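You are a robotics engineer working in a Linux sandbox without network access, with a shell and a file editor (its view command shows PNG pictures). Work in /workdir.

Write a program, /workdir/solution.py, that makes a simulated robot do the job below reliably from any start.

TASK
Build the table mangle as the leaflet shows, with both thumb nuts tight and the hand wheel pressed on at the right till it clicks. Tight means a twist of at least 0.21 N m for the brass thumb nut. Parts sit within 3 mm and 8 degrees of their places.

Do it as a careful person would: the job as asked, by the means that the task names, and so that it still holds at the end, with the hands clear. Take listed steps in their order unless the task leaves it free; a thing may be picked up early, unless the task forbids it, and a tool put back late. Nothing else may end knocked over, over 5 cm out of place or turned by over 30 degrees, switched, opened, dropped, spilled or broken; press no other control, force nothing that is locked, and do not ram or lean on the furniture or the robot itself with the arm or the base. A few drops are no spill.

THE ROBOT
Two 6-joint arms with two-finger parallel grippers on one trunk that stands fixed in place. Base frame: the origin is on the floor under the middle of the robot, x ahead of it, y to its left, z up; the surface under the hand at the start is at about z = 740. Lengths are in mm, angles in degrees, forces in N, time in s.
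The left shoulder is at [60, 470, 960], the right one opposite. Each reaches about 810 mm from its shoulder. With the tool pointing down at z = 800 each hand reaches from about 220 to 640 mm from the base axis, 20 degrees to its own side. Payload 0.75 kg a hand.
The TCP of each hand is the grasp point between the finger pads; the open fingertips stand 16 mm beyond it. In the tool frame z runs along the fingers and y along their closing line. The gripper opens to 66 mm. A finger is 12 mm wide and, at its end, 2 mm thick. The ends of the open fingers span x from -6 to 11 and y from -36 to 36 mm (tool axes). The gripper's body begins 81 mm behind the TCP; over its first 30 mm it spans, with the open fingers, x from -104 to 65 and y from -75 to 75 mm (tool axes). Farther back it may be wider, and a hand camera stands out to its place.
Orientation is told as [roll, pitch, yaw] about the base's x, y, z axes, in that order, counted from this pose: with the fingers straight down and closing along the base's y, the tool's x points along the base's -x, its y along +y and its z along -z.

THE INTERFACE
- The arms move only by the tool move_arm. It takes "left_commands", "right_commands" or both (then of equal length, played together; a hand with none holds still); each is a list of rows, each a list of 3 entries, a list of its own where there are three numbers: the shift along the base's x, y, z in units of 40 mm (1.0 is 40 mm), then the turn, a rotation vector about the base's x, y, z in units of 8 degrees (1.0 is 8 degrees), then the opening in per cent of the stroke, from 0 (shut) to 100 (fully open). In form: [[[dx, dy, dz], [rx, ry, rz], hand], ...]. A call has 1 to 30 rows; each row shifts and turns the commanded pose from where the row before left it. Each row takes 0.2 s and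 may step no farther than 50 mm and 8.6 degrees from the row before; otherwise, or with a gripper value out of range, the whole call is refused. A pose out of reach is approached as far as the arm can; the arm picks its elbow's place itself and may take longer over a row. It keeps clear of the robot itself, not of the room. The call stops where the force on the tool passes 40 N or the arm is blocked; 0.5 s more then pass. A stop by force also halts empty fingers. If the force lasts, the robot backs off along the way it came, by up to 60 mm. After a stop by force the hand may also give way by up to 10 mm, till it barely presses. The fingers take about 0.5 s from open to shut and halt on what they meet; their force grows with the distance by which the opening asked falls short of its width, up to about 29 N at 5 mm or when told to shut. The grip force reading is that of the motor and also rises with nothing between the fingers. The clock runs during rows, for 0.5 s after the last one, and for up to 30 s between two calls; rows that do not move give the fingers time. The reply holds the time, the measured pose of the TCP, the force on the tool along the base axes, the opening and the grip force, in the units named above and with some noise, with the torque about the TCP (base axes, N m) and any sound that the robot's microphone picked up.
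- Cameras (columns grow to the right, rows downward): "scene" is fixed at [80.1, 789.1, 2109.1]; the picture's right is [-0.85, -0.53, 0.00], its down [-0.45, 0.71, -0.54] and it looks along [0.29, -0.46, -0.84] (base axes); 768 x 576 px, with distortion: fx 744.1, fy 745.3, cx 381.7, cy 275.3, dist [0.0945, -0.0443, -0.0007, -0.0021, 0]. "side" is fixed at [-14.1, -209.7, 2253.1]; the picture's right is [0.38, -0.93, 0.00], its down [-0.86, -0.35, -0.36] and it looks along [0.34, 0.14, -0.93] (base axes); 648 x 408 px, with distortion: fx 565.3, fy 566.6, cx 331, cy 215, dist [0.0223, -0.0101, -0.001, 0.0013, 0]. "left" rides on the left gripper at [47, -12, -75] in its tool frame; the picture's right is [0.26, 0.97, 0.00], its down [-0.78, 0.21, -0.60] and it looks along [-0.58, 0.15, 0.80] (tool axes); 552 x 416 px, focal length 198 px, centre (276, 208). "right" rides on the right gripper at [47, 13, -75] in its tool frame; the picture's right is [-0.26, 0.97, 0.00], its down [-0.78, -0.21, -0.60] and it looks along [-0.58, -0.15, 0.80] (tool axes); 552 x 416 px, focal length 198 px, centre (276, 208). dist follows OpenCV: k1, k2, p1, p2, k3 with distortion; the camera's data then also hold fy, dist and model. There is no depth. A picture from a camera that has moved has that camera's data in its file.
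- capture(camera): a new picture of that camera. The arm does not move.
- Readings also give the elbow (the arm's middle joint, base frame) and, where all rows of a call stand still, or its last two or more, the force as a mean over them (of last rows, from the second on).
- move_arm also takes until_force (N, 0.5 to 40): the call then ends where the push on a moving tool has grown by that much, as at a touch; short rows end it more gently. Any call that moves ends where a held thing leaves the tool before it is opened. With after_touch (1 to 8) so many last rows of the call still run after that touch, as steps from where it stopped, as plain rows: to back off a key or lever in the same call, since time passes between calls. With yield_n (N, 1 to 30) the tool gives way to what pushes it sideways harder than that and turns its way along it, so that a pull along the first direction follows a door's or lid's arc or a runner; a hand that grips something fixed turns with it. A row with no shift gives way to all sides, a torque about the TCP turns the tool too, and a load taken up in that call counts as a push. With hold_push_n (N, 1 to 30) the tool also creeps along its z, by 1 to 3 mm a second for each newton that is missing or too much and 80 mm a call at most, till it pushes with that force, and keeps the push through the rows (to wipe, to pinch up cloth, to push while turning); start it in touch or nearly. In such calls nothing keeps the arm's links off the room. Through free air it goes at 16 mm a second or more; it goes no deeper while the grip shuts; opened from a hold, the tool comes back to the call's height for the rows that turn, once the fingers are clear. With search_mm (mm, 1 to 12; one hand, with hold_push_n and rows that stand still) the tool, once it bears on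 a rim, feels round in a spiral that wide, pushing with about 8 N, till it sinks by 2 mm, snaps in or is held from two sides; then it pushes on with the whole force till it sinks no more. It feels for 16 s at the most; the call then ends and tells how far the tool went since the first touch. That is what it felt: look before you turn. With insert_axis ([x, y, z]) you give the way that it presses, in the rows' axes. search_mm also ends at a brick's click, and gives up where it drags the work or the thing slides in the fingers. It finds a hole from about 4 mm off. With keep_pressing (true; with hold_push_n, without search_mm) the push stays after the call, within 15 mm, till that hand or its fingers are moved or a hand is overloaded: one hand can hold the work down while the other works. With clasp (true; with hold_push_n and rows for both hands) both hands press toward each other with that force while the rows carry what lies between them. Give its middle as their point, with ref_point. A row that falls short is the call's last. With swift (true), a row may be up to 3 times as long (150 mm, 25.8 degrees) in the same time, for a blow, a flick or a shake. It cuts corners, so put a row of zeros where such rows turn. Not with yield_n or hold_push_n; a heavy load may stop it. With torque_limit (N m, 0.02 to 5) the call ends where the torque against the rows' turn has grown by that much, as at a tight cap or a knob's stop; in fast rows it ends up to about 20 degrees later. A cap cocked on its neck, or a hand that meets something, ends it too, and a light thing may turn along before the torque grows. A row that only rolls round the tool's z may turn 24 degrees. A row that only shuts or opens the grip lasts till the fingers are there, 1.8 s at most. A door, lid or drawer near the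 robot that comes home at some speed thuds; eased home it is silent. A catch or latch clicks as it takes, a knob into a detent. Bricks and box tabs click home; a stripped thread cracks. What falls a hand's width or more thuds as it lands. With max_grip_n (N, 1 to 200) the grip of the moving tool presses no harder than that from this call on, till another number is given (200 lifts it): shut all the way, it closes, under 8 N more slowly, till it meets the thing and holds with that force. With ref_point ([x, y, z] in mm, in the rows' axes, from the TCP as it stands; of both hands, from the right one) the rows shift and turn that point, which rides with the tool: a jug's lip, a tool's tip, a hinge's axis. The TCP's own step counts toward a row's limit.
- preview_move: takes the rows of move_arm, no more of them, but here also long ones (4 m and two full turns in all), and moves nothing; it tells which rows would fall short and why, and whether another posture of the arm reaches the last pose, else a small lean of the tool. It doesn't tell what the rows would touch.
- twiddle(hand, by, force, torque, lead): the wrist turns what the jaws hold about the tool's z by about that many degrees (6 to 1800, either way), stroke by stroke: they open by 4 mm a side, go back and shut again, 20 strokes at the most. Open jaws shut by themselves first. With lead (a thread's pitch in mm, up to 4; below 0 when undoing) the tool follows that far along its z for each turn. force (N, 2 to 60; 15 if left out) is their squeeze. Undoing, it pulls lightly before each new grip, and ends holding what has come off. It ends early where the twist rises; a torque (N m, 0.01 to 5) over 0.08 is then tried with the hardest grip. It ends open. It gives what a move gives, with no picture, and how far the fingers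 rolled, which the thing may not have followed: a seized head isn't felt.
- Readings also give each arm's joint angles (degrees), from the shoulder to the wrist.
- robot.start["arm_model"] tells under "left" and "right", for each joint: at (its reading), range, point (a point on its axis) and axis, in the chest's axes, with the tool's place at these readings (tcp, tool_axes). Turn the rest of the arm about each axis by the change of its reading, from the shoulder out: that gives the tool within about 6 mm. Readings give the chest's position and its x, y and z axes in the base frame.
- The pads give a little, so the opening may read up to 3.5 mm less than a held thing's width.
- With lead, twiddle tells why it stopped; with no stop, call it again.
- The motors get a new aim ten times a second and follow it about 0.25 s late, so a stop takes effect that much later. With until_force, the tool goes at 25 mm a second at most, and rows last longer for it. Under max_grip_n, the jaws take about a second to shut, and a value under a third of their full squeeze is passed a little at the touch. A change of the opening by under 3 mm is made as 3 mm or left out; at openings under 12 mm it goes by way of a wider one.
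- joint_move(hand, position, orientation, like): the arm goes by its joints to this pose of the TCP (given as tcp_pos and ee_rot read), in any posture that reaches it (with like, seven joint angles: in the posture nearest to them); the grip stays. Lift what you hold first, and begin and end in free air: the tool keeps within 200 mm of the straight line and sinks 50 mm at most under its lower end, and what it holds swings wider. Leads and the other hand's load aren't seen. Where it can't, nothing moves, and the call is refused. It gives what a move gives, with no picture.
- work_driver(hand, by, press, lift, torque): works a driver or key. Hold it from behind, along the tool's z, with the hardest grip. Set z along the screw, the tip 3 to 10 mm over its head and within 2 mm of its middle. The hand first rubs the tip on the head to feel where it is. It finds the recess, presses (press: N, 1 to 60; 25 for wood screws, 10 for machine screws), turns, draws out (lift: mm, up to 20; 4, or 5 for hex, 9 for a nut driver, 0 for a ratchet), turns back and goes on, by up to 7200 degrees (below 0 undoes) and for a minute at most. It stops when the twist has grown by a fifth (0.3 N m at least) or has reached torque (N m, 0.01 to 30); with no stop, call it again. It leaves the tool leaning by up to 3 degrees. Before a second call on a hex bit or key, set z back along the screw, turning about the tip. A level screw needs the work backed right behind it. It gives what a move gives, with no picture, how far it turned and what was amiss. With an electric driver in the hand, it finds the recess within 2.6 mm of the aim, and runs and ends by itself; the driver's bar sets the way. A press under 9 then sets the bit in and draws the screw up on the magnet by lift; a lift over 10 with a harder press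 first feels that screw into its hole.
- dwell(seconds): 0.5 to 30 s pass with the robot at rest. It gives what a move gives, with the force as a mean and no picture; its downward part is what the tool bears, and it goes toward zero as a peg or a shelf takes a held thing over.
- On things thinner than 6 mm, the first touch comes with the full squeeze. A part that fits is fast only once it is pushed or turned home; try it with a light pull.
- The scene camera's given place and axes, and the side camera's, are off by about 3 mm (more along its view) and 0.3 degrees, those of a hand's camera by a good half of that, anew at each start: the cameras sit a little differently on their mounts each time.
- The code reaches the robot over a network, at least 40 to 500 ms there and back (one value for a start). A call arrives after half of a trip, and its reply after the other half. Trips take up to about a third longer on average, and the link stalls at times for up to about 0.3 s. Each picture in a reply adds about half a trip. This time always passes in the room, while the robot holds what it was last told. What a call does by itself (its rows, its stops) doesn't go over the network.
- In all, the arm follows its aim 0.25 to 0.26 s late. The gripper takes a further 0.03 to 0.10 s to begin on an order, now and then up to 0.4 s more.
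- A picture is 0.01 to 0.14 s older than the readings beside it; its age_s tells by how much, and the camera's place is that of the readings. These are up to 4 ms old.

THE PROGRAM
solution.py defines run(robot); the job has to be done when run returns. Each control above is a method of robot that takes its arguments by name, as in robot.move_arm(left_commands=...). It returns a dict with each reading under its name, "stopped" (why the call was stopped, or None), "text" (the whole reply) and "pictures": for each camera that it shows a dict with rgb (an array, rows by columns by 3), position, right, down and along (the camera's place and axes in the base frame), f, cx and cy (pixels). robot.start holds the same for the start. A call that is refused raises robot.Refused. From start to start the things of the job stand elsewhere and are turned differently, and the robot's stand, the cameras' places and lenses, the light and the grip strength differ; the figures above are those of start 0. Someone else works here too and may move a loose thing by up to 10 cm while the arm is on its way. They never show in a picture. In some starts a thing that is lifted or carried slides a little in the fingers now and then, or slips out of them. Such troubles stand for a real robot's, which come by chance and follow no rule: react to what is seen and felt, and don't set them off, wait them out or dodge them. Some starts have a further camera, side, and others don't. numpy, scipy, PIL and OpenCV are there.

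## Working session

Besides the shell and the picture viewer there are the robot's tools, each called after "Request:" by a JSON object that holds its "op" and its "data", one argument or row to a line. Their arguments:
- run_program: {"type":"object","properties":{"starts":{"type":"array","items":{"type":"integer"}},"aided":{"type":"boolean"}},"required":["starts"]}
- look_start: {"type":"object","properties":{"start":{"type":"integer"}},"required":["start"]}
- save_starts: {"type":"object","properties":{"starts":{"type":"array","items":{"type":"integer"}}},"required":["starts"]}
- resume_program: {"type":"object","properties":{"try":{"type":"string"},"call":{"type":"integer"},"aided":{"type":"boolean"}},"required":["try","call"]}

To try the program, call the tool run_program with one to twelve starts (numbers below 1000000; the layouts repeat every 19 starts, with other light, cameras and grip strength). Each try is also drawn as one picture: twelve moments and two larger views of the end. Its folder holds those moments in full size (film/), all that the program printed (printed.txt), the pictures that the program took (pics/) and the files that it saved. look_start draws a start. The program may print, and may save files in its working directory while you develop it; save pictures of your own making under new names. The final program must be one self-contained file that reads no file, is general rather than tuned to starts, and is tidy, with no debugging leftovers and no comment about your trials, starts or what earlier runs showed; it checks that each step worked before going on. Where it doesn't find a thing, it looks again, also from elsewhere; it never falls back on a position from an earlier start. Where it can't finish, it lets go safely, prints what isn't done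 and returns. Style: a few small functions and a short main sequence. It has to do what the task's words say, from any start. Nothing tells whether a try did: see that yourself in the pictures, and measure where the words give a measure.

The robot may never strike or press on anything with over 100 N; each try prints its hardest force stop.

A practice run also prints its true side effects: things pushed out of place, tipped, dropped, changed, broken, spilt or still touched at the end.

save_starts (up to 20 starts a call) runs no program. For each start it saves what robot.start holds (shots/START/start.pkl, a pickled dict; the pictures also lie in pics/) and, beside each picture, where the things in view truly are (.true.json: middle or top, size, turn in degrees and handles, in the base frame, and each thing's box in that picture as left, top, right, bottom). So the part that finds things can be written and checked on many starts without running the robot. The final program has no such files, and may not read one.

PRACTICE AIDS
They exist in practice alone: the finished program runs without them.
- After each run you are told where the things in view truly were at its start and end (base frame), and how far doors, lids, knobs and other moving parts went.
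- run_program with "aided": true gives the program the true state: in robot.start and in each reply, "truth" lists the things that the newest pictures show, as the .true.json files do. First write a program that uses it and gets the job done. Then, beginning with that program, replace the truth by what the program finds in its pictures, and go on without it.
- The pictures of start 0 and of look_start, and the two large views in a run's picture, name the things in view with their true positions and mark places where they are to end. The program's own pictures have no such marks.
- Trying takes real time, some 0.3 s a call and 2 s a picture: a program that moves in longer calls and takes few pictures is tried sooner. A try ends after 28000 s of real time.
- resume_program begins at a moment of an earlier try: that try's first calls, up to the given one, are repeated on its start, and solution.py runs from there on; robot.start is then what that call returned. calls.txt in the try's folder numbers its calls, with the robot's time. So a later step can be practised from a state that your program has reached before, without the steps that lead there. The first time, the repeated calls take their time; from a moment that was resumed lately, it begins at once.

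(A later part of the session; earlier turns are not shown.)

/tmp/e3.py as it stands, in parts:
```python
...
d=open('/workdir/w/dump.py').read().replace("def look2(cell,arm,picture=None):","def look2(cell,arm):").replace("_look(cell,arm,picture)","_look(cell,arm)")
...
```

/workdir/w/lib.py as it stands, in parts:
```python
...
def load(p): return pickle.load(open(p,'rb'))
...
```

View /workdir/runs/088_start209/film.png

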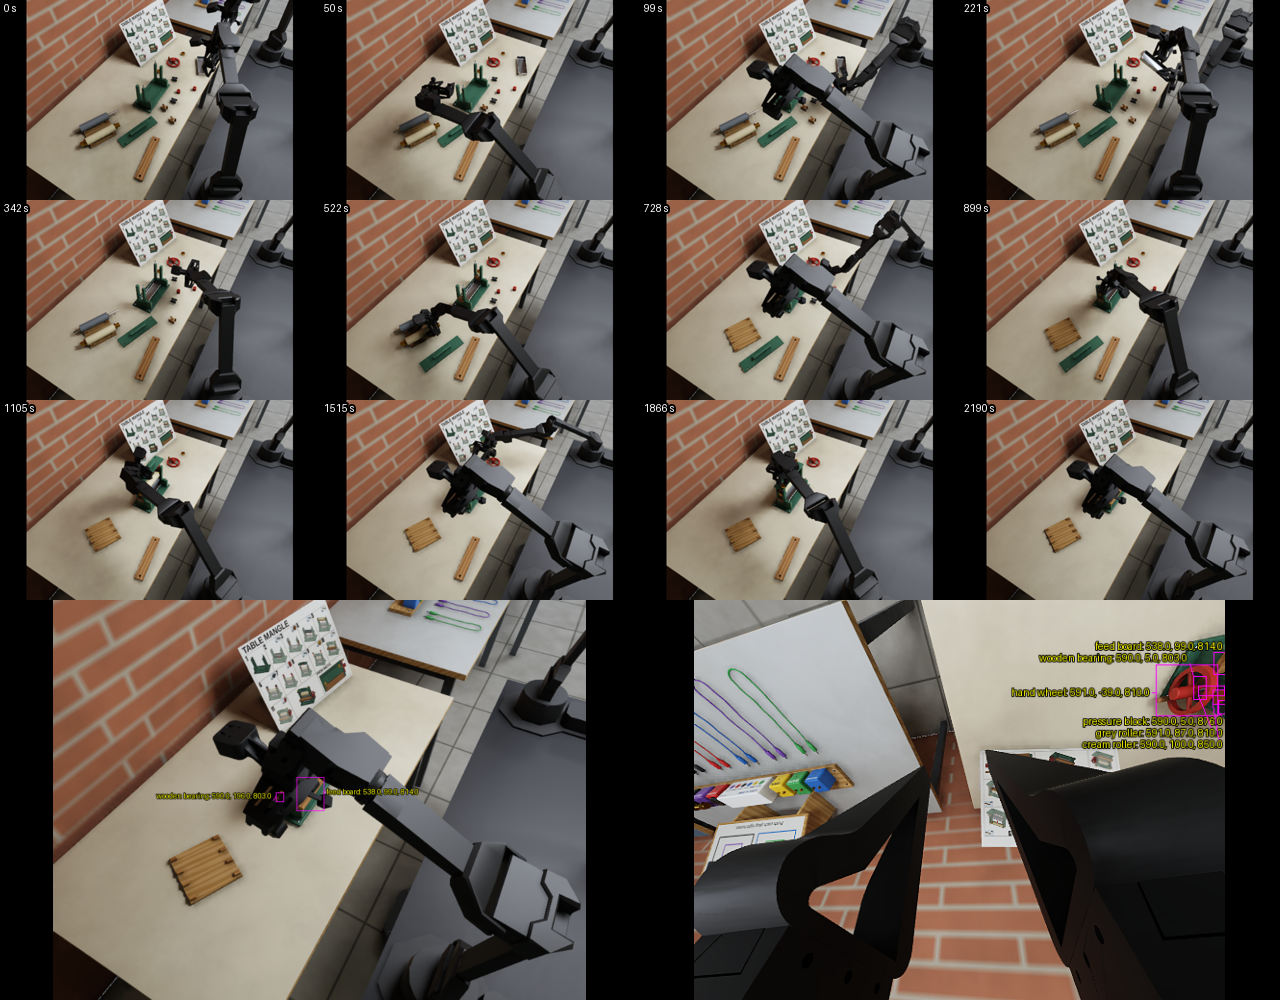

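Request:
{"op": "run_program", "data": {
  "starts": [210,211,212,213,214,215,216,217,218,219,220,221]
}}

```text
start 210: the program ran to its end; ended at 2505 s after 1269 calls; force stops 0; side effects: none; picture: runs/089_start210/film.png
truly, at the start (base frame, mm): drip pan middle [412.0, -161.0, 752.0], turned -107.0 degrees; wooden bearing middle [413.0, 309.0, 753.0], turned -79.0 degrees; pressure block middle [469.0, 88.0, 754.0], turned -125.0 degrees; rubber buffer middle [412.0, 21.0, 752.0], turned -70.0 degrees; wooden bearing middle [423.0, 239.0, 753.0], turned -70.0 degrees; pressure block middle [463.0, 170.0, 754.0], turned -108.0 degrees; rubber buffer middle [471.0, -40.0, 752.0], turned -72.0 degrees; grey roller middle [694.0, 465.0, 768.0], turned -152.0 degrees; cream roller middle [612.0, 438.0, 768.0], turned 28.0 degrees; top bar middle [491.0, 451.0, 753.0], turned -91.0 degrees; feed board middle [385.0, 477.0, 746.0], turned -81.0 degrees; brass thumb nut middle [562.0, -89.0, 748.0], turned -70.0 degrees; brass thumb nut middle [502.0, -142.0, 748.0], turned -125.0 degrees; hand wheel middle [596.0, -208.0, 757.0], turned -103.0 degrees
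truly, at the end (base frame, mm): drip pan middle [589.0, 149.0, 764.0], turned -90.0 degrees; wooden bearing middle [590.0, 246.0, 803.0], turned -90.0 degrees; pressure block middle [590.0, 55.0, 876.0], turned -90.0 degrees; rubber buffer middle [589.0, 245.0, 893.0], turned -59.0 degrees; wooden bearing middle [590.0, 55.0, 803.0], turned -90.0 degrees; pressure block middle [590.0, 245.0, 876.0], turned -90.0 degrees; rubber buffer middle [590.0, 56.0, 893.0], turned -9.0 degrees; grey roller middle [591.0, 137.0, 810.0], turned 0.0 degrees; cream roller middle [590.0, 151.0, 850.0], turned 0.0 degrees; top bar middle [590.0, 150.0, 920.0], turned -90.0 degrees; feed board middle [537.0, 149.0, 814.0], turned 90.0 degrees; brass thumb nut middle [570.0, 245.0, 924.0], turned 22.0 degrees; brass thumb nut middle [609.0, 55.0, 924.0], turned -159.0 degrees; hand wheel middle [591.0, 11.0, 810.0], turned -180.0 degrees
the right arm was stopped in row 4 (right hand): the held thing left the tool; the commanded pose is now the measured one
the drip pan slipped out of the fingers
the right arm was stopped in row 3 (right hand): the held thing left the tool; the commanded pose is now the measured one
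the drip pan slipped out of the fingers
no way to bring the drip pan to its place

start 211: the program ran to its end; ended at 1842 s after 1136 calls; force stops 0; side effects: none; picture: runs/089_start211/film.png
truly, at the start (base frame, mm): drip pan middle [432.0, -233.0, 752.0], turned -96.0 degrees; wooden bearing middle [454.0, 224.0, 753.0], turned -104.0 degrees; pressure block middle [362.0, 75.0, 754.0], turned -111.0 degrees; rubber buffer middle [465.0, -19.0, 752.0], turned -100.0 degrees; wooden bearing middle [424.0, 84.0, 753.0], turned -110.0 degrees; pressure block middle [376.0, 20.0, 754.0], turned -120.0 degrees; rubber buffer middle [407.0, -96.0, 752.0], turned -81.0 degrees; grey roller middle [688.0, 433.0, 768.0], turned 163.0 degrees; cream roller middle [612.0, 472.0, 768.0], turned -17.0 degrees; top bar middle [505.0, 404.0, 753.0], turned -85.0 degrees; feed board middle [386.0, 424.0, 746.0], turned -99.0 degrees; brass thumb nut middle [539.0, -129.0, 748.0], turned -105.0 degrees; brass thumb nut middle [543.0, -191.0, 748.0], turned -85.0 degrees; hand wheel middle [631.0, -172.0, 757.0], turned -84.0 degrees
truly, at the end (base frame, mm): drip pan middle [589.0, 99.0, 764.0], turned -90.0 degrees; wooden bearing middle [590.0, 196.0, 803.0], turned -90.0 degrees; pressure block middle [590.0, 195.0, 876.0], turned -90.0 degrees; rubber buffer middle [590.0, 196.0, 893.0], turned -35.0 degrees; wooden bearing middle [590.0, 6.0, 803.0], turned -90.0 degrees; pressure block middle [590.0, 5.0, 876.0], turned 90.0 degrees; rubber buffer middle [590.0, 6.0, 893.0], turned -47.0 degrees; grey roller middle [591.0, 87.0, 810.0], turned 0.0 degrees; cream roller middle [589.0, 101.0, 850.0], turned 0.0 degrees; top bar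 middle [590.0, 100.0, 920.0], turned -90.0 degrees; feed board middle [538.0, 99.0, 814.0], turned -90.0 degrees; brass thumb nut middle [570.0, 195.0, 924.0], turned 5.0 degrees; brass thumb nut middle [609.0, 5.0, 924.0], turned -27.0 degrees; hand wheel middle [591.0, -39.0, 810.0], turned 180.0 degrees

start 212: the program ran to its end; ended at 2398 s after 1244 calls; force stops 1, the hardest at 40 N; side effects: none; picture: runs/089_start212/film.png
truly, at the start (base frame, mm): drip pan middle [434.0, -237.0, 752.0], turned -81.0 degrees; wooden bearing middle [436.0, 214.0, 753.0], turned -76.0 degrees; pressure block middle [388.0, 45.0, 754.0], turned -86.0 degrees; rubber buffer middle [417.0, -58.0, 752.0], turned -101.0 degrees; wooden bearing middle [430.0, 159.0, 753.0], turned -87.0 degrees; pressure block middle [367.0, -26.0, 754.0], turned -89.0 degrees; rubber buffer middle [513.0, -139.0, 752.0], turned -57.0 degrees; grey roller middle [672.0, 431.0, 768.0], turned -166.0 degrees; cream roller middle [586.0, 424.0, 768.0], turned 14.0 degrees; top bar middle [470.0, 459.0, 753.0], turned -90.0 degrees; feed board middle [377.0, 442.0, 746.0], turned -87.0 degrees; brass thumb nut middle [568.0, -140.0, 748.0], turned -110.0 degrees; brass thumb nut middle [509.0, -253.0, 748.0], turned -90.0 degrees; hand wheel middle [595.0, -234.0, 757.0], turned -81.0 degrees
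truly, at the end (base frame, mm): drip pan middle [589.0, 101.0, 764.0], turned -90.0 degrees; wooden bearing middle [590.0, 196.0, 803.0], turned -90.0 degrees; pressure block middle [590.0, 195.0, 876.0], turned -90.0 degrees; rubber buffer middle [590.0, 194.0, 893.0], turned -62.0 degrees; wooden bearing middle [590.0, 5.0, 803.0], turned -90.0 degrees; pressure block middle [590.0, 5.0, 876.0], turned -90.0 degrees; rubber buffer middle [590.0, 6.0, 894.0], turned -59.0 degrees; grey roller middle [591.0, 87.0, 810.0], turned 0.0 degrees; cream roller middle [590.0, 101.0, 850.0], turned 0.0 degrees; top bar middle [590.0, 100.0, 920.0], turned -90.0 degrees; feed board middle [538.0, 99.0, 814.0], turned 90.0 degrees; brass thumb nut middle [570.0, 195.0, 924.0], turned -63.0 degrees; brass thumb nut middle [609.0, 5.0, 924.0], turned -149.0 degrees; hand wheel middle [591.0, -39.0, 810.0], turned -180.0 degrees
the left arm was stopped in row 1 (left hand): the force on the tool passed its limit at 40 N (the readings are from after the stop); the commanded pose is now the measured one
the right arm was stopped in row 4 (right hand): the held thing left the tool; the commanded pose is now the measured one
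the thumb nut slipped out of the fingers
the left arm was stopped (left hand): the held thing left the tool; the commanded pose is now the measured one
the thumb nut slipped out of the fingers

start 213: the program ran to its end; ended at 2379 s after 1407 calls; force stops 0; side effects: none; picture: runs/089_start213/film.png
truly, at the start (base frame, mm): drip pan middle [398.0, -208.0, 752.0], turned -68.0 degrees; wooden bearing middle [470.0, 173.0, 753.0], turned -77.0 degrees; pressure block middle [450.0, 71.0, 754.0], turned -95.0 degrees; rubber buffer middle [392.0, -90.0, 752.0], turned -101.0 degrees; wooden bearing middle [369.0, 100.0, 753.0], turned -67.0 degrees; pressure block middle [474.0, -30.0, 754.0], turned -93.0 degrees; rubber buffer middle [362.0, 10.0, 752.0], turned -76.0 degrees; grey roller middle [727.0, 426.0, 768.0], turned 174.0 degrees; cream roller middle [644.0, 449.0, 768.0], turned -6.0 degrees; top bar middle [476.0, 366.0, 753.0], turned -86.0 degrees; feed board middle [374.0, 428.0, 746.0], turned -93.0 degrees; brass thumb nut middle [602.0, -138.0, 748.0], turned -111.0 degrees; brass thumb nut middle [496.0, -183.0, 748.0], turned -74.0 degrees; hand wheel middle [631.0, -303.0, 757.0], turned -63.0 degrees
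truly, at the end (base frame, mm): drip pan middle [589.0, 100.0, 764.0], turned -90.0 degrees; wooden bearing middle [590.0, 196.0, 803.0], turned -90.0 degrees; pressure block middle [590.0, 195.0, 876.0], turned -90.0 degrees; rubber buffer middle [591.0, 5.0, 894.0], turned -75.0 degrees; wooden bearing middle [590.0, 5.0, 803.0], turned 90.0 degrees; pressure block middle [590.0, 5.0, 876.0], turned -90.0 degrees; rubber buffer middle [591.0, 195.0, 893.0], turned 22.0 degrees; grey roller middle [591.0, 87.0, 810.0], turned 0.0 degrees; cream roller middle [590.0, 101.0, 850.0], turned 0.0 degrees; top bar middle [591.0, 101.0, 920.0], turned -90.0 degrees; feed board middle [538.0, 99.0, 814.0], turned -90.0 degrees; brass thumb nut middle [570.0, 195.0, 924.0], turned 72.0 degrees; brass thumb nut middle [609.0, 5.0, 924.0], turned -54.0 degrees; hand wheel middle [591.0, -39.0, 810.0], turned -180.0 degrees
the left arm was stopped (left hand): the held thing left the tool; the commanded pose is now the measured one
the buffer slipped out of the fingers

start 214: the program ran to its end; ended at 1968 s after 1353 calls; force stops 0; side effects: none; picture: runs/089_start214/film.png
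truly, at the start (base frame, mm): drip pan middle [433.0, -281.0, 752.0], turned -87.0 degrees; wooden bearing middle [531.0, 242.0, 753.0], turned -123.0 degrees; pressure block middle [485.0, 90.0, 754.0], turned -110.0 degrees; rubber buffer middle [511.0, 14.0, 752.0], turned -110.0 degrees; wooden bearing middle [469.0, 179.0, 753.0], turned -59.0 degrees; pressure block middle [433.0, -43.0, 754.0], turned -124.0 degrees; rubber buffer middle [425.0, 28.0, 752.0], turned -103.0 degrees; grey roller middle [706.0, 375.0, 768.0], turned -172.0 degrees; cream roller middle [620.0, 378.0, 768.0], turned 8.0 degrees; top bar middle [526.0, 425.0, 753.0], turned -85.0 degrees; feed board middle [420.0, 422.0, 746.0], turned -92.0 degrees; brass thumb nut middle [555.0, -201.0, 748.0], turned -106.0 degrees; brass thumb nut middle [588.0, -280.0, 748.0], turned -86.0 degrees; hand wheel middle [665.0, -178.0, 757.0], turned -66.0 degrees
truly, at the end (base frame, mm): drip pan middle [640.0, 100.0, 764.0], turned -91.0 degrees; wooden bearing middle [640.0, 196.0, 803.0], turned -90.0 degrees; pressure block middle [640.0, 195.0, 876.0], turned -90.0 degrees; rubber buffer middle [640.0, 6.0, 894.0], turned -68.0 degrees; wooden bearing middle [640.0, 5.0, 803.0], turned -90.0 degrees; pressure block middle [640.0, 5.0, 876.0], turned -90.0 degrees; rubber buffer middle [640.0, 195.0, 893.0], turned -17.0 degrees; grey roller middle [640.0, 87.0, 810.0], turned 1.0 degrees; cream roller middle [641.0, 100.0, 850.0], turned 0.0 degrees; top bar middle [640.0, 99.0, 920.0], turned -90.0 degrees; feed board middle [587.0, 99.0, 814.0], turned -90.0 degrees; brass thumb nut middle [620.0, 195.0, 924.0], turned -56.0 degrees; brass thumb nut middle [659.0, 5.0, 924.0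], turned -59.0 degrees; hand wheel middle [641.0, -39.0, 810.0], turned -179.0 degrees

start 215: the program ran to its end; ended at 2230 s after 1470 calls; force stops 0; side effects: none; picture: runs/089_start215/film.png
truly, at the start (base frame, mm): drip pan middle [436.0, -271.0, 752.0], turned -80.0 degrees; wooden bearing middle [406.0, 271.0, 753.0], turned -59.0 degrees; pressure block middle [461.0, 168.0, 754.0], turned -83.0 degrees; rubber buffer middle [506.0, -192.0, 752.0], turned -88.0 degrees; wooden bearing middle [389.0, 177.0, 753.0], turned -110.0 degrees; pressure block middle [381.0, 58.0, 754.0], turned -102.0 degrees; rubber buffer middle [475.0, -32.0, 752.0], turned -126.0 degrees; grey roller middle [775.0, 299.0, 768.0], turned -152.0 degrees; cream roller middle [694.0, 271.0, 768.0], turned 28.0 degrees; top bar middle [524.0, 339.0, 753.0], turned -117.0 degrees; feed board middle [372.0, 459.0, 746.0], turned -93.0 degrees; brass thumb nut middle [596.0, -118.0, 748.0], turned -79.0 degrees; brass thumb nut middle [426.0, -145.0, 748.0], turned -70.0 degrees; hand wheel middle [598.0, -295.0, 757.0], turned -108.0 degrees
truly, at the end (base frame, mm): drip pan middle [589.0, 99.0, 764.0], turned -90.0 degrees; wooden bearing middle [590.0, 196.0, 803.0], turned -90.0 degrees; pressure block middle [590.0, 195.0, 876.0], turned -90.0 degrees; rubber buffer middle [589.0, 5.0, 894.0], turned -108.0 degrees; wooden bearing middle [590.0, 5.0, 803.0], turned -89.0 degrees; pressure block middle [590.0, 5.0, 876.0], turned 90.0 degrees; rubber buffer middle [589.0, 196.0, 894.0], turned -58.0 degrees; grey roller middle [590.0, 87.0, 810.0], turned 0.0 degrees; cream roller middle [590.0, 101.0, 850.0], turned 0.0 degrees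; top bar middle [591.0, 99.0, 920.0], turned 90.0 degrees; feed board middle [537.0, 99.0, 814.0], turned 90.0 degrees; brass thumb nut middle [571.0, 195.0, 924.0], turned -16.0 degrees; brass thumb nut middle [610.0, 5.0, 924.0], turned -115.0 degrees; hand wheel middle [591.0, -39.0, 810.0], turned -180.0 degrees
the bearing does not go in
the thumb nut lies otherwise than was thought

start 216: the program ran to its end; ended at 2024 s after 1185 calls; force stops 0; side effects: none; picture: runs/089_start216/film.png
truly, at the start (base frame, mm): drip pan middle [434.0, -296.0, 752.0], turned -84.0 degrees; wooden bearing middle [392.0, 286.0, 753.0], turned -94.0 degrees; pressure block middle [454.0, 86.0, 754.0], turned -107.0 degrees; rubber buffer middle [368.0, -106.0, 752.0], turned -67.0 degrees; wooden bearing middle [412.0, 210.0, 753.0], turned -108.0 degrees; pressure block middle [444.0, -14.0, 754.0], turned -116.0 degrees; rubber buffer middle [429.0, -107.0, 752.0], turned -113.0 degrees; grey roller middle [782.0, 300.0, 768.0], turned 159.0 degrees; cream roller middle [708.0, 343.0, 768.0], turned -21.0 degrees; top bar middle [540.0, 311.0, 753.0], turned -122.0 degrees; feed board middle [393.0, 459.0, 746.0], turned -85.0 degrees; brass thumb nut middle [532.0, -160.0, 748.0], turned -64.0 degrees; brass thumb nut middle [606.0, -300.0, 748.0], turned -74.0 degrees; hand wheel middle [633.0, -205.0, 757.0], turned -66.0 degrees
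truly, at the end (base frame, mm): drip pan middle [589.0, 99.0, 764.0], turned -90.0 degrees; wooden bearing middle [590.0, 196.0, 803.0], turned -90.0 degrees; pressure block middle [590.0, 195.0, 876.0], turned -90.0 degrees; rubber buffer middle [591.0, 196.0, 893.0], turned 6.0 degrees; wooden bearing middle [590.0, 5.0, 803.0], turned -90.0 degrees; pressure block middle [590.0, 5.0, 876.0], turned -90.0 degrees; rubber buffer middle [591.0, 6.0, 893.0], turned 162.0 degrees; grey roller middle [590.0, 87.0, 810.0], turned 0.0 degrees; cream roller middle [589.0, 101.0, 850.0], turned 0.0 degrees; top bar middle [590.0, 101.0, 920.0], turned -90.0 degrees; feed board middle [537.0, 99.0, 814.0], turned 90.0 degrees; brass thumb nut middle [570.0, 195.0, 924.0], turned 20.0 degrees; brass thumb nut middle [609.0, 5.0, 924.0], turned -30.0 degrees; hand wheel middle [591.0, -39.0, 810.0], turned -180.0 degrees

start 217: the program ran to its end; ended at 1801 s after 1208 calls; force stops 1, the hardest at 40 N; side effects: none; picture: runs/089_start217/film.png
truly, at the start (base frame, mm): drip pan middle [433.0, -221.0, 752.0], turned -102.0 degrees; wooden bearing middle [464.0, 304.0, 753.0], turned -99.0 degrees; pressure block middle [474.0, 86.0, 754.0], turned -73.0 degrees; rubber buffer middle [360.0, -33.0, 752.0], turned -60.0 degrees; wooden bearing middle [410.0, 84.0, 753.0], turned -70.0 degrees; pressure block middle [448.0, -4.0, 754.0], turned -101.0 degrees; rubber buffer middle [549.0, -61.0, 752.0], turned -103.0 degrees; grey roller middle [672.0, 455.0, 768.0], turned -163.0 degrees; cream roller middle [587.0, 444.0, 768.0], turned 17.0 degrees; top bar middle [481.0, 458.0, 753.0], turned -94.0 degrees; feed board middle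 [389.0, 467.0, 746.0], turned -88.0 degrees; brass thumb nut middle [606.0, -125.0, 748.0], turned -55.0 degrees; brass thumb nut middle [510.0, -163.0, 748.0], turned -86.0 degrees; hand wheel middle [620.0, -290.0, 757.0], turned -113.0 degrees
truly, at the end (base frame, mm): drip pan middle [591.0, 100.0, 764.0], turned 90.0 degrees; wooden bearing middle [590.0, 196.0, 803.0], turned -90.0 degrees; pressure block middle [590.0, 195.0, 876.0], turned -90.0 degrees; rubber buffer middle [590.0, 194.0, 893.0], turned 30.0 degrees; wooden bearing middle [590.0, 5.0, 803.0], turned -90.0 degrees; pressure block middle [590.0, 6.0, 876.0], turned -90.0 degrees; rubber buffer middle [591.0, 6.0, 893.0], turned -119.0 degrees; grey roller middle [591.0, 87.0, 810.0], turned 0.0 degrees; cream roller middle [590.0, 101.0, 850.0], turned 0.0 degrees; top bar middle [591.0, 100.0, 920.0], turned 90.0 degrees; feed board middle [539.0, 99.0, 814.0], turned -90.0 degrees; brass thumb nut middle [571.0, 195.0, 924.0], turned 86.0 degrees; brass thumb nut middle [610.0, 5.0, 924.0], turned -95.0 degrees; hand wheel middle [591.0, -39.0, 810.0], turned -180.0 degrees
the left arm was stopped (left hand): the held thing left the tool; the commanded pose is now the measured one
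the feed board slipped out of the fingers

start 218: the program ran to its end; ended at 2031 s after 1327 calls; force stops 0; side effects: none; picture: runs/089_start218/film.png
truly, at the start (base frame, mm): drip pan middle [406.0, -242.0, 752.0], turned -71.0 degrees; wooden bearing middle [403.0, 238.0, 753.0], turned -113.0 degrees; pressure block middle [461.0, 62.0, 754.0], turned -89.0 degrees; rubber buffer middle [457.0, -19.0, 752.0], turned -68.0 degrees; wooden bearing middle [431.0, 159.0, 753.0], turned -75.0 degrees; pressure block middle [517.0, -56.0, 754.0], turned -103.0 degrees; rubber buffer middle [411.0, 12.0, 752.0], turned -67.0 degrees; grey roller middle [680.0, 407.0, 768.0], turned -161.0 degrees; cream roller middle [595.0, 393.0, 768.0], turned 19.0 degrees; top bar middle [473.0, 403.0, 753.0], turned -93.0 degrees; feed board middle [375.0, 394.0, 746.0], turned -94.0 degrees; brass thumb nut middle [532.0, -196.0, 748.0], turned -61.0 degrees; brass thumb nut middle [573.0, -267.0, 748.0], turned -119.0 degrees; hand wheel middle [673.0, -282.0, 757.0], turned -102.0 degrees
truly, at the end (base frame, mm): drip pan middle [589.0, 99.0, 764.0], turned 90.0 degrees; pressure block middle [590.0, 195.0, 876.0], turned -90.0 degrees; rubber buffer middle [589.0, 6.0, 894.0], turned -139.0 degrees; wooden bearing middle [590.0, 5.0, 803.0], turned -90.0 degrees; pressure block middle [589.0, 5.0, 876.0], turned -90.0 degrees; rubber buffer middle [590.0, 195.0, 894.0], turned 22.0 degrees; grey roller middle [590.0, 87.0, 810.0], turned 0.0 degrees; cream roller middle [590.0, 101.0, 850.0], turned 0.0 degrees; top bar middle [590.0, 101.0, 920.0], turned -90.0 degrees; feed board middle [537.0, 99.0, 814.0], turned -90.0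 degrees; brass thumb nut middle [570.0, 195.0, 924.0], turned 18.0 degrees; brass thumb nut middle [609.0, 5.0, 924.0], turned -55.0 degrees; hand wheel middle [591.0, -39.0, 810.0], turned -180.0 degrees
the right arm was stopped (right hand): the held thing left the tool; the commanded pose is now the measured one
the thumb nut slipped out of the fingers
the feed board has shifted in the fingers
the right arm was stopped in row 1 (right hand): the held thing left the tool; the commanded pose is now the measured one
the feed board slipped out of the fingers
the feed board has shifted in the fingers
the left arm was stopped (left hand): the held thing left the tool; the commanded pose is now the measured one
the feed board slipped out of the fingers

start 219: the program ran to its end; ended at 2031 s after 1341 calls; force stops 0; side effects: none; picture: runs/089_start219/film.png
truly, at the start (base frame, mm): drip pan middle [423.0, -290.0, 752.0], turned -78.0 degrees; wooden bearing middle [384.0, 225.0, 753.0], turned -99.0 degrees; pressure block middle [470.0, 19.0, 754.0], turned -100.0 degrees; rubber buffer middle [521.0, -55.0, 752.0], turned -118.0 degrees; wooden bearing middle [456.0, 261.0, 753.0], turned -63.0 degrees; pressure block middle [389.0, 3.0, 754.0], turned -102.0 degrees; rubber buffer middle [456.0, -120.0, 752.0], turned -74.0 degrees; grey roller middle [649.0, 373.0, 768.0], turned 177.0 degrees; cream roller middle [565.0, 391.0, 768.0], turned -3.0 degrees; top bar middle [472.0, 424.0, 753.0], turned -95.0 degrees; feed board middle [378.0, 383.0, 746.0], turned -91.0 degrees; brass thumb nut middle [428.0, -169.0, 748.0], turned -87.0 degrees; brass thumb nut middle [507.0, -146.0, 748.0], turned -82.0 degrees; hand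 wheel middle [610.0, -235.0, 757.0], turned -126.0 degrees
truly, at the end (base frame, mm): drip pan middle [590.0, 98.0, 764.0], turned -91.0 degrees; wooden bearing middle [590.0, 5.0, 803.0], turned -90.0 degrees; pressure block middle [590.0, 194.0, 876.0], turned -90.0 degrees; rubber buffer middle [591.0, 195.0, 894.0], turned -92.0 degrees; wooden bearing middle [590.0, 195.0, 803.0], turned -90.0 degrees; pressure block middle [590.0, 4.0, 876.0], turned 90.0 degrees; rubber buffer middle [591.0, 5.0, 894.0], turned -141.0 degrees; grey roller middle [590.0, 86.0, 810.0], turned -1.0 degrees; cream roller middle [590.0, 100.0, 850.0], turned 0.0 degrees; top bar middle [591.0, 100.0, 920.0], turned -90.0 degrees; feed board middle [537.0, 99.0, 814.0], turned -90.0 degrees; brass thumb nut middle [609.0, 5.0, 924.0], turned -67.0 degrees; brass thumb nut middle [570.0, 195.0, 924.0], turned -17.0 degrees; hand wheel middle [589.0, -41.0, 810.0], turned 179.0 degrees
the left arm was stopped (left hand): the held thing left the tool; the commanded pose is now the measured one
the bearing slipped out of the fingers
the pressure block was not where it had been

start 220: the program ran to its end; ended at 1944 s after 1197 calls; force stops 0; side effects: none; picture: runs/089_start220/film.png
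truly, at the start (base frame, mm): drip pan middle [436.0, -240.0, 752.0], turned -79.0 degrees; wooden bearing middle [451.0, 207.0, 753.0], turned -89.0 degrees; pressure block middle [460.0, 93.0, 754.0], turned -53.0 degrees; rubber buffer middle [358.0, -106.0, 752.0], turned -119.0 degrees; wooden bearing middle [394.0, 177.0, 753.0], turned -124.0 degrees; pressure block middle [376.0, 95.0, 754.0], turned -86.0 degrees; rubber buffer middle [502.0, -94.0, 752.0], turned -78.0 degrees; grey roller middle [698.0, 359.0, 768.0], turned 159.0 degrees; cream roller middle [624.0, 402.0, 768.0], turned -21.0 degrees; top bar middle [478.0, 461.0, 753.0], turned -81.0 degrees; feed board middle [373.0, 460.0, 746.0], turned -96.0 degrees; brass thumb nut middle [544.0, -177.0, 748.0], turned -118.0 degrees; brass thumb nut middle [633.0, -308.0, 748.0], turned -99.0 degrees; hand wheel middle [637.0, -211.0, 757.0], turned -83.0 degrees
truly, at the end (base frame, mm): drip pan middle [590.0, 100.0, 764.0], turned -90.0 degrees; wooden bearing middle [590.0, 196.0, 803.0], turned -90.0 degrees; pressure block middle [590.0, 5.0, 876.0], turned -90.0 degrees; rubber buffer middle [591.0, 6.0, 893.0], turned -37.0 degrees; wooden bearing middle [590.0, 5.0, 803.0], turned -89.0 degrees; pressure block middle [590.0, 195.0, 876.0], turned -90.0 degrees; rubber buffer middle [591.0, 196.0, 894.0], turned -30.0 degrees; grey roller middle [590.0, 87.0, 810.0], turned 1.0 degrees; cream roller middle [590.0, 101.0, 850.0], turned 0.0 degrees; top bar middle [590.0, 101.0, 920.0], turned -90.0 degrees; feed board middle [537.0, 99.0, 814.0], turned 90.0 degrees; brass thumb nut middle [570.0, 195.0, 924.0], turned -44.0 degrees; brass thumb nut middle [609.0, 5.0, 924.0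], turned -65.0 degrees; hand wheel middle [591.0, -39.0, 810.0], turned -179.0 degrees
no way to bring the drip pan to its place
the drip pan slipped out of the fingers

start 221: the program ran to its end; ended at 2130 s after 1452 calls; force stops 0; side effects: none; picture: runs/089_start221/film.png
truly, at the start (base frame, mm): drip pan middle [417.0, -242.0, 752.0], turned -66.0 degrees; wooden bearing middle [462.0, 223.0, 753.0], turned -94.0 degrees; pressure block middle [395.0, 102.0, 754.0], turned -76.0 degrees; rubber buffer middle [393.0, -29.0, 752.0], turned -75.0 degrees; wooden bearing middle [455.0, 130.0, 753.0], turned -99.0 degrees; pressure block middle [449.0, 44.0, 754.0], turned -96.0 degrees; rubber buffer middle [457.0, -117.0, 752.0], turned -69.0 degrees; grey roller middle [710.0, 393.0, 768.0], turned 146.0 degrees; cream roller middle [647.0, 452.0, 768.0], turned -34.0 degrees; top bar middle [496.0, 404.0, 753.0], turned -108.0 degrees; feed board middle [375.0, 391.0, 746.0], turned -96.0 degrees; brass thumb nut middle [560.0, -215.0, 748.0], turned -123.0 degrees; brass thumb nut middle [530.0, -332.0, 748.0], turned -91.0 degrees; hand wheel middle [657.0, -188.0, 757.0], turned -86.0 degrees
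truly, at the end (base frame, mm): drip pan middle [589.0, 99.0, 764.0], turned -90.0 degrees; wooden bearing middle [590.0, 196.0, 803.0], turned -90.0 degrees; pressure block middle [590.0, 195.0, 876.0], turned -90.0 degrees; rubber buffer middle [589.0, 196.0, 893.0], turned -3.0 degrees; wooden bearing middle [590.0, 5.0, 803.0], turned -90.0 degrees; pressure block middle [590.0, 5.0, 876.0], turned -90.0 degrees; rubber buffer middle [589.0, 4.0, 894.0], turned -78.0 degrees; grey roller middle [590.0, 87.0, 810.0], turned 0.0 degrees; cream roller middle [590.0, 101.0, 850.0], turned 0.0 degrees; top bar middle [589.0, 101.0, 920.0], turned 90.0 degrees; feed board middle [538.0, 99.0, 814.0], turned -90.0 degrees; brass thumb nut middle [571.0, 195.0, 924.0], turned -63.0 degrees; brass thumb nut middle [610.0, 5.0, 924.0], turned -38.0 degrees; hand wheel middle [590.0, -39.0, 810.0], turned -180.0 degrees
the bearing does not go in
```

```bash
cd /workdir && cat > /tmp/v.py <<'E'
import glob,json,cv2,numpy as np
P=np.array([590,204,800.]); out=[]
for f in sorted(glob.glob('runs/089_start218/pics/*.png'),key=lambda f:int(f.split('/')[-1].split('_')[0])):
    j=json.load(open(f[:-4]+'.json')); c=np.array(j['position']); d=P-c
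    z=d@j['along']
    if z<=0: continue
    u=j['cx']+j['f']*(d@j['right'])/z; v=j['cy']+j['f']*(d@j['down'])/z
    if 20<u<530 and 10<v<190 and c[1]>235: out.append((f,int(u),int(v),int(np.linalg.norm(d))))
print([(o[0].split('/')[-1],o[3]) for o in out][-20:], len(glob.glob('runs/089_start218/pics/*.png')))
ims=[]
for f,u,v,_ in out[-6:]:
    m=cv2.imread(f); cv2.circle(m,(u,v),32,(255,0,255),1); cv2.putText(m,f.split('/')[-1],(5,400),0,0.7,(0,255,255),2); ims.append(m)
ims+=[ims[0]*0]*(-len(ims)%3)
cv2.imwrite('/tmp/a.jpg',np.vstack([np.hstack(ims[i:i+3]) for i in range(0,len(ims),3)]))
E
python /tmp/v.py; echo slips: $(cat runs/08[89]_*/printed.txt | grep -c 'slipped out'); echo tries with slips: $(grep -l 'slipped out' runs/08[89]_*/printed.txt | wc -l); echo not done: $(cat runs/08[89]_*/printed.txt | grep -c 'not done'); cmp solution.py runs/089_start221/solution.py && cmp solution.py runs/088_start198/solution.py && echo same file
```

```text
[('011_left.png', 297), ('028_left.png', 229), ('112_left.png', 438), ('114_left.png', 438)] 216
slips: 14
tries with slips: 10
not done: 0
same file
```

View /tmp/a.jpg

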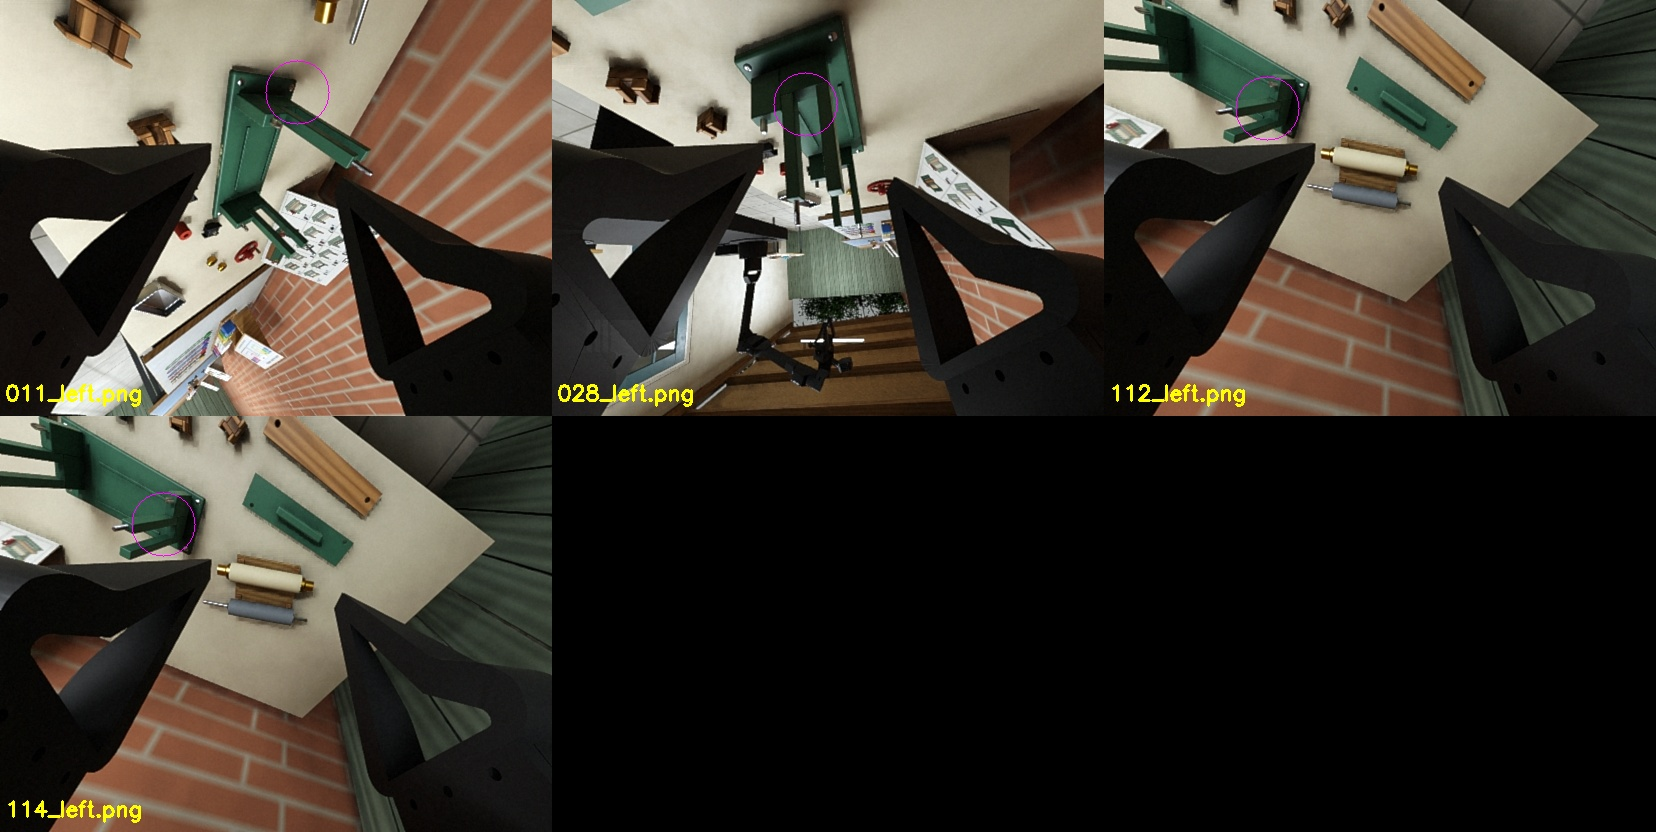

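```bash
cd /workdir && sed -i 's/P=np.array(\[590,204,800.\])/P=np.array([590,195,803.])/; s/10<v<190 and c\[1\]>235/10<v<200 and np.linalg.norm(d)<330/; s/out\[-6:\]/[o for o in out if int(o[0].split("\/")[-1].split("_")[0])>400][::3][-12:]/' /tmp/v.py && python /tmp/v.py
```

```text
[('811_right.png', 318), ('826_right.png', 309), ('973_left.png', 263), ('975_left.png', 262), ('977_left.png', 255), ('989_left.png', 232), ('993_left.png', 270), ('1069_left.png', 255), ('1115_right.png', 236), ('1119_left.png', 237), ('1121_left.png', 237), ('1126_right.png', 230), ('1176_left.png', 241), ('1179_right.png', 329), ('1181_right.png', 329), ('1285_right.png', 237), ('1287_left.png', 264), ('1290_right.png', 227), ('1305_right.png', 217), ('1309_right.png', 257)] 216
```

View /tmp/a.jpg

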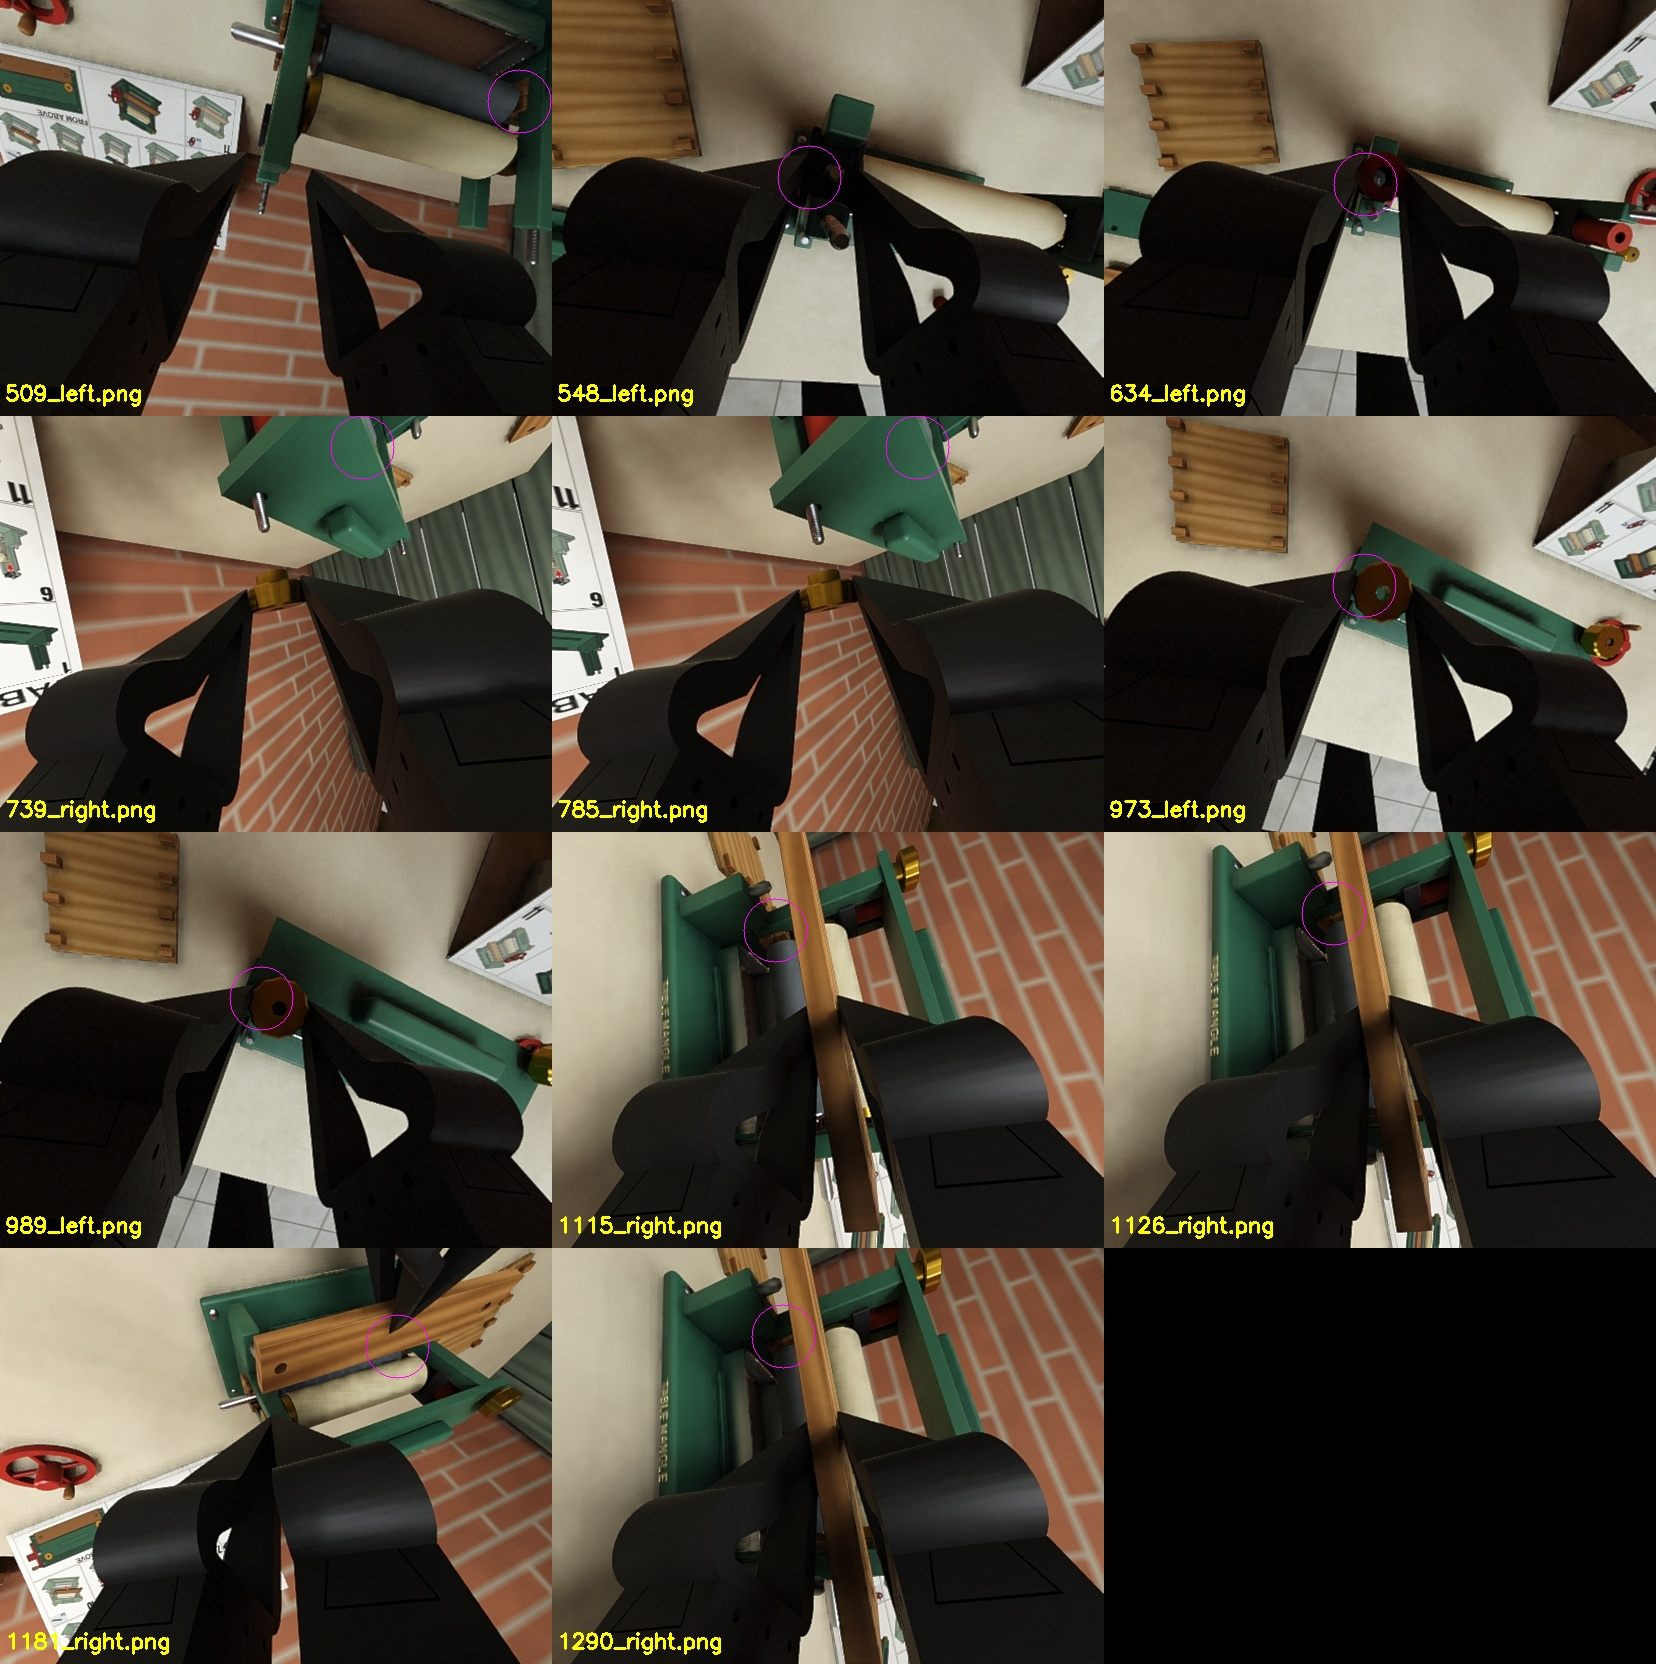

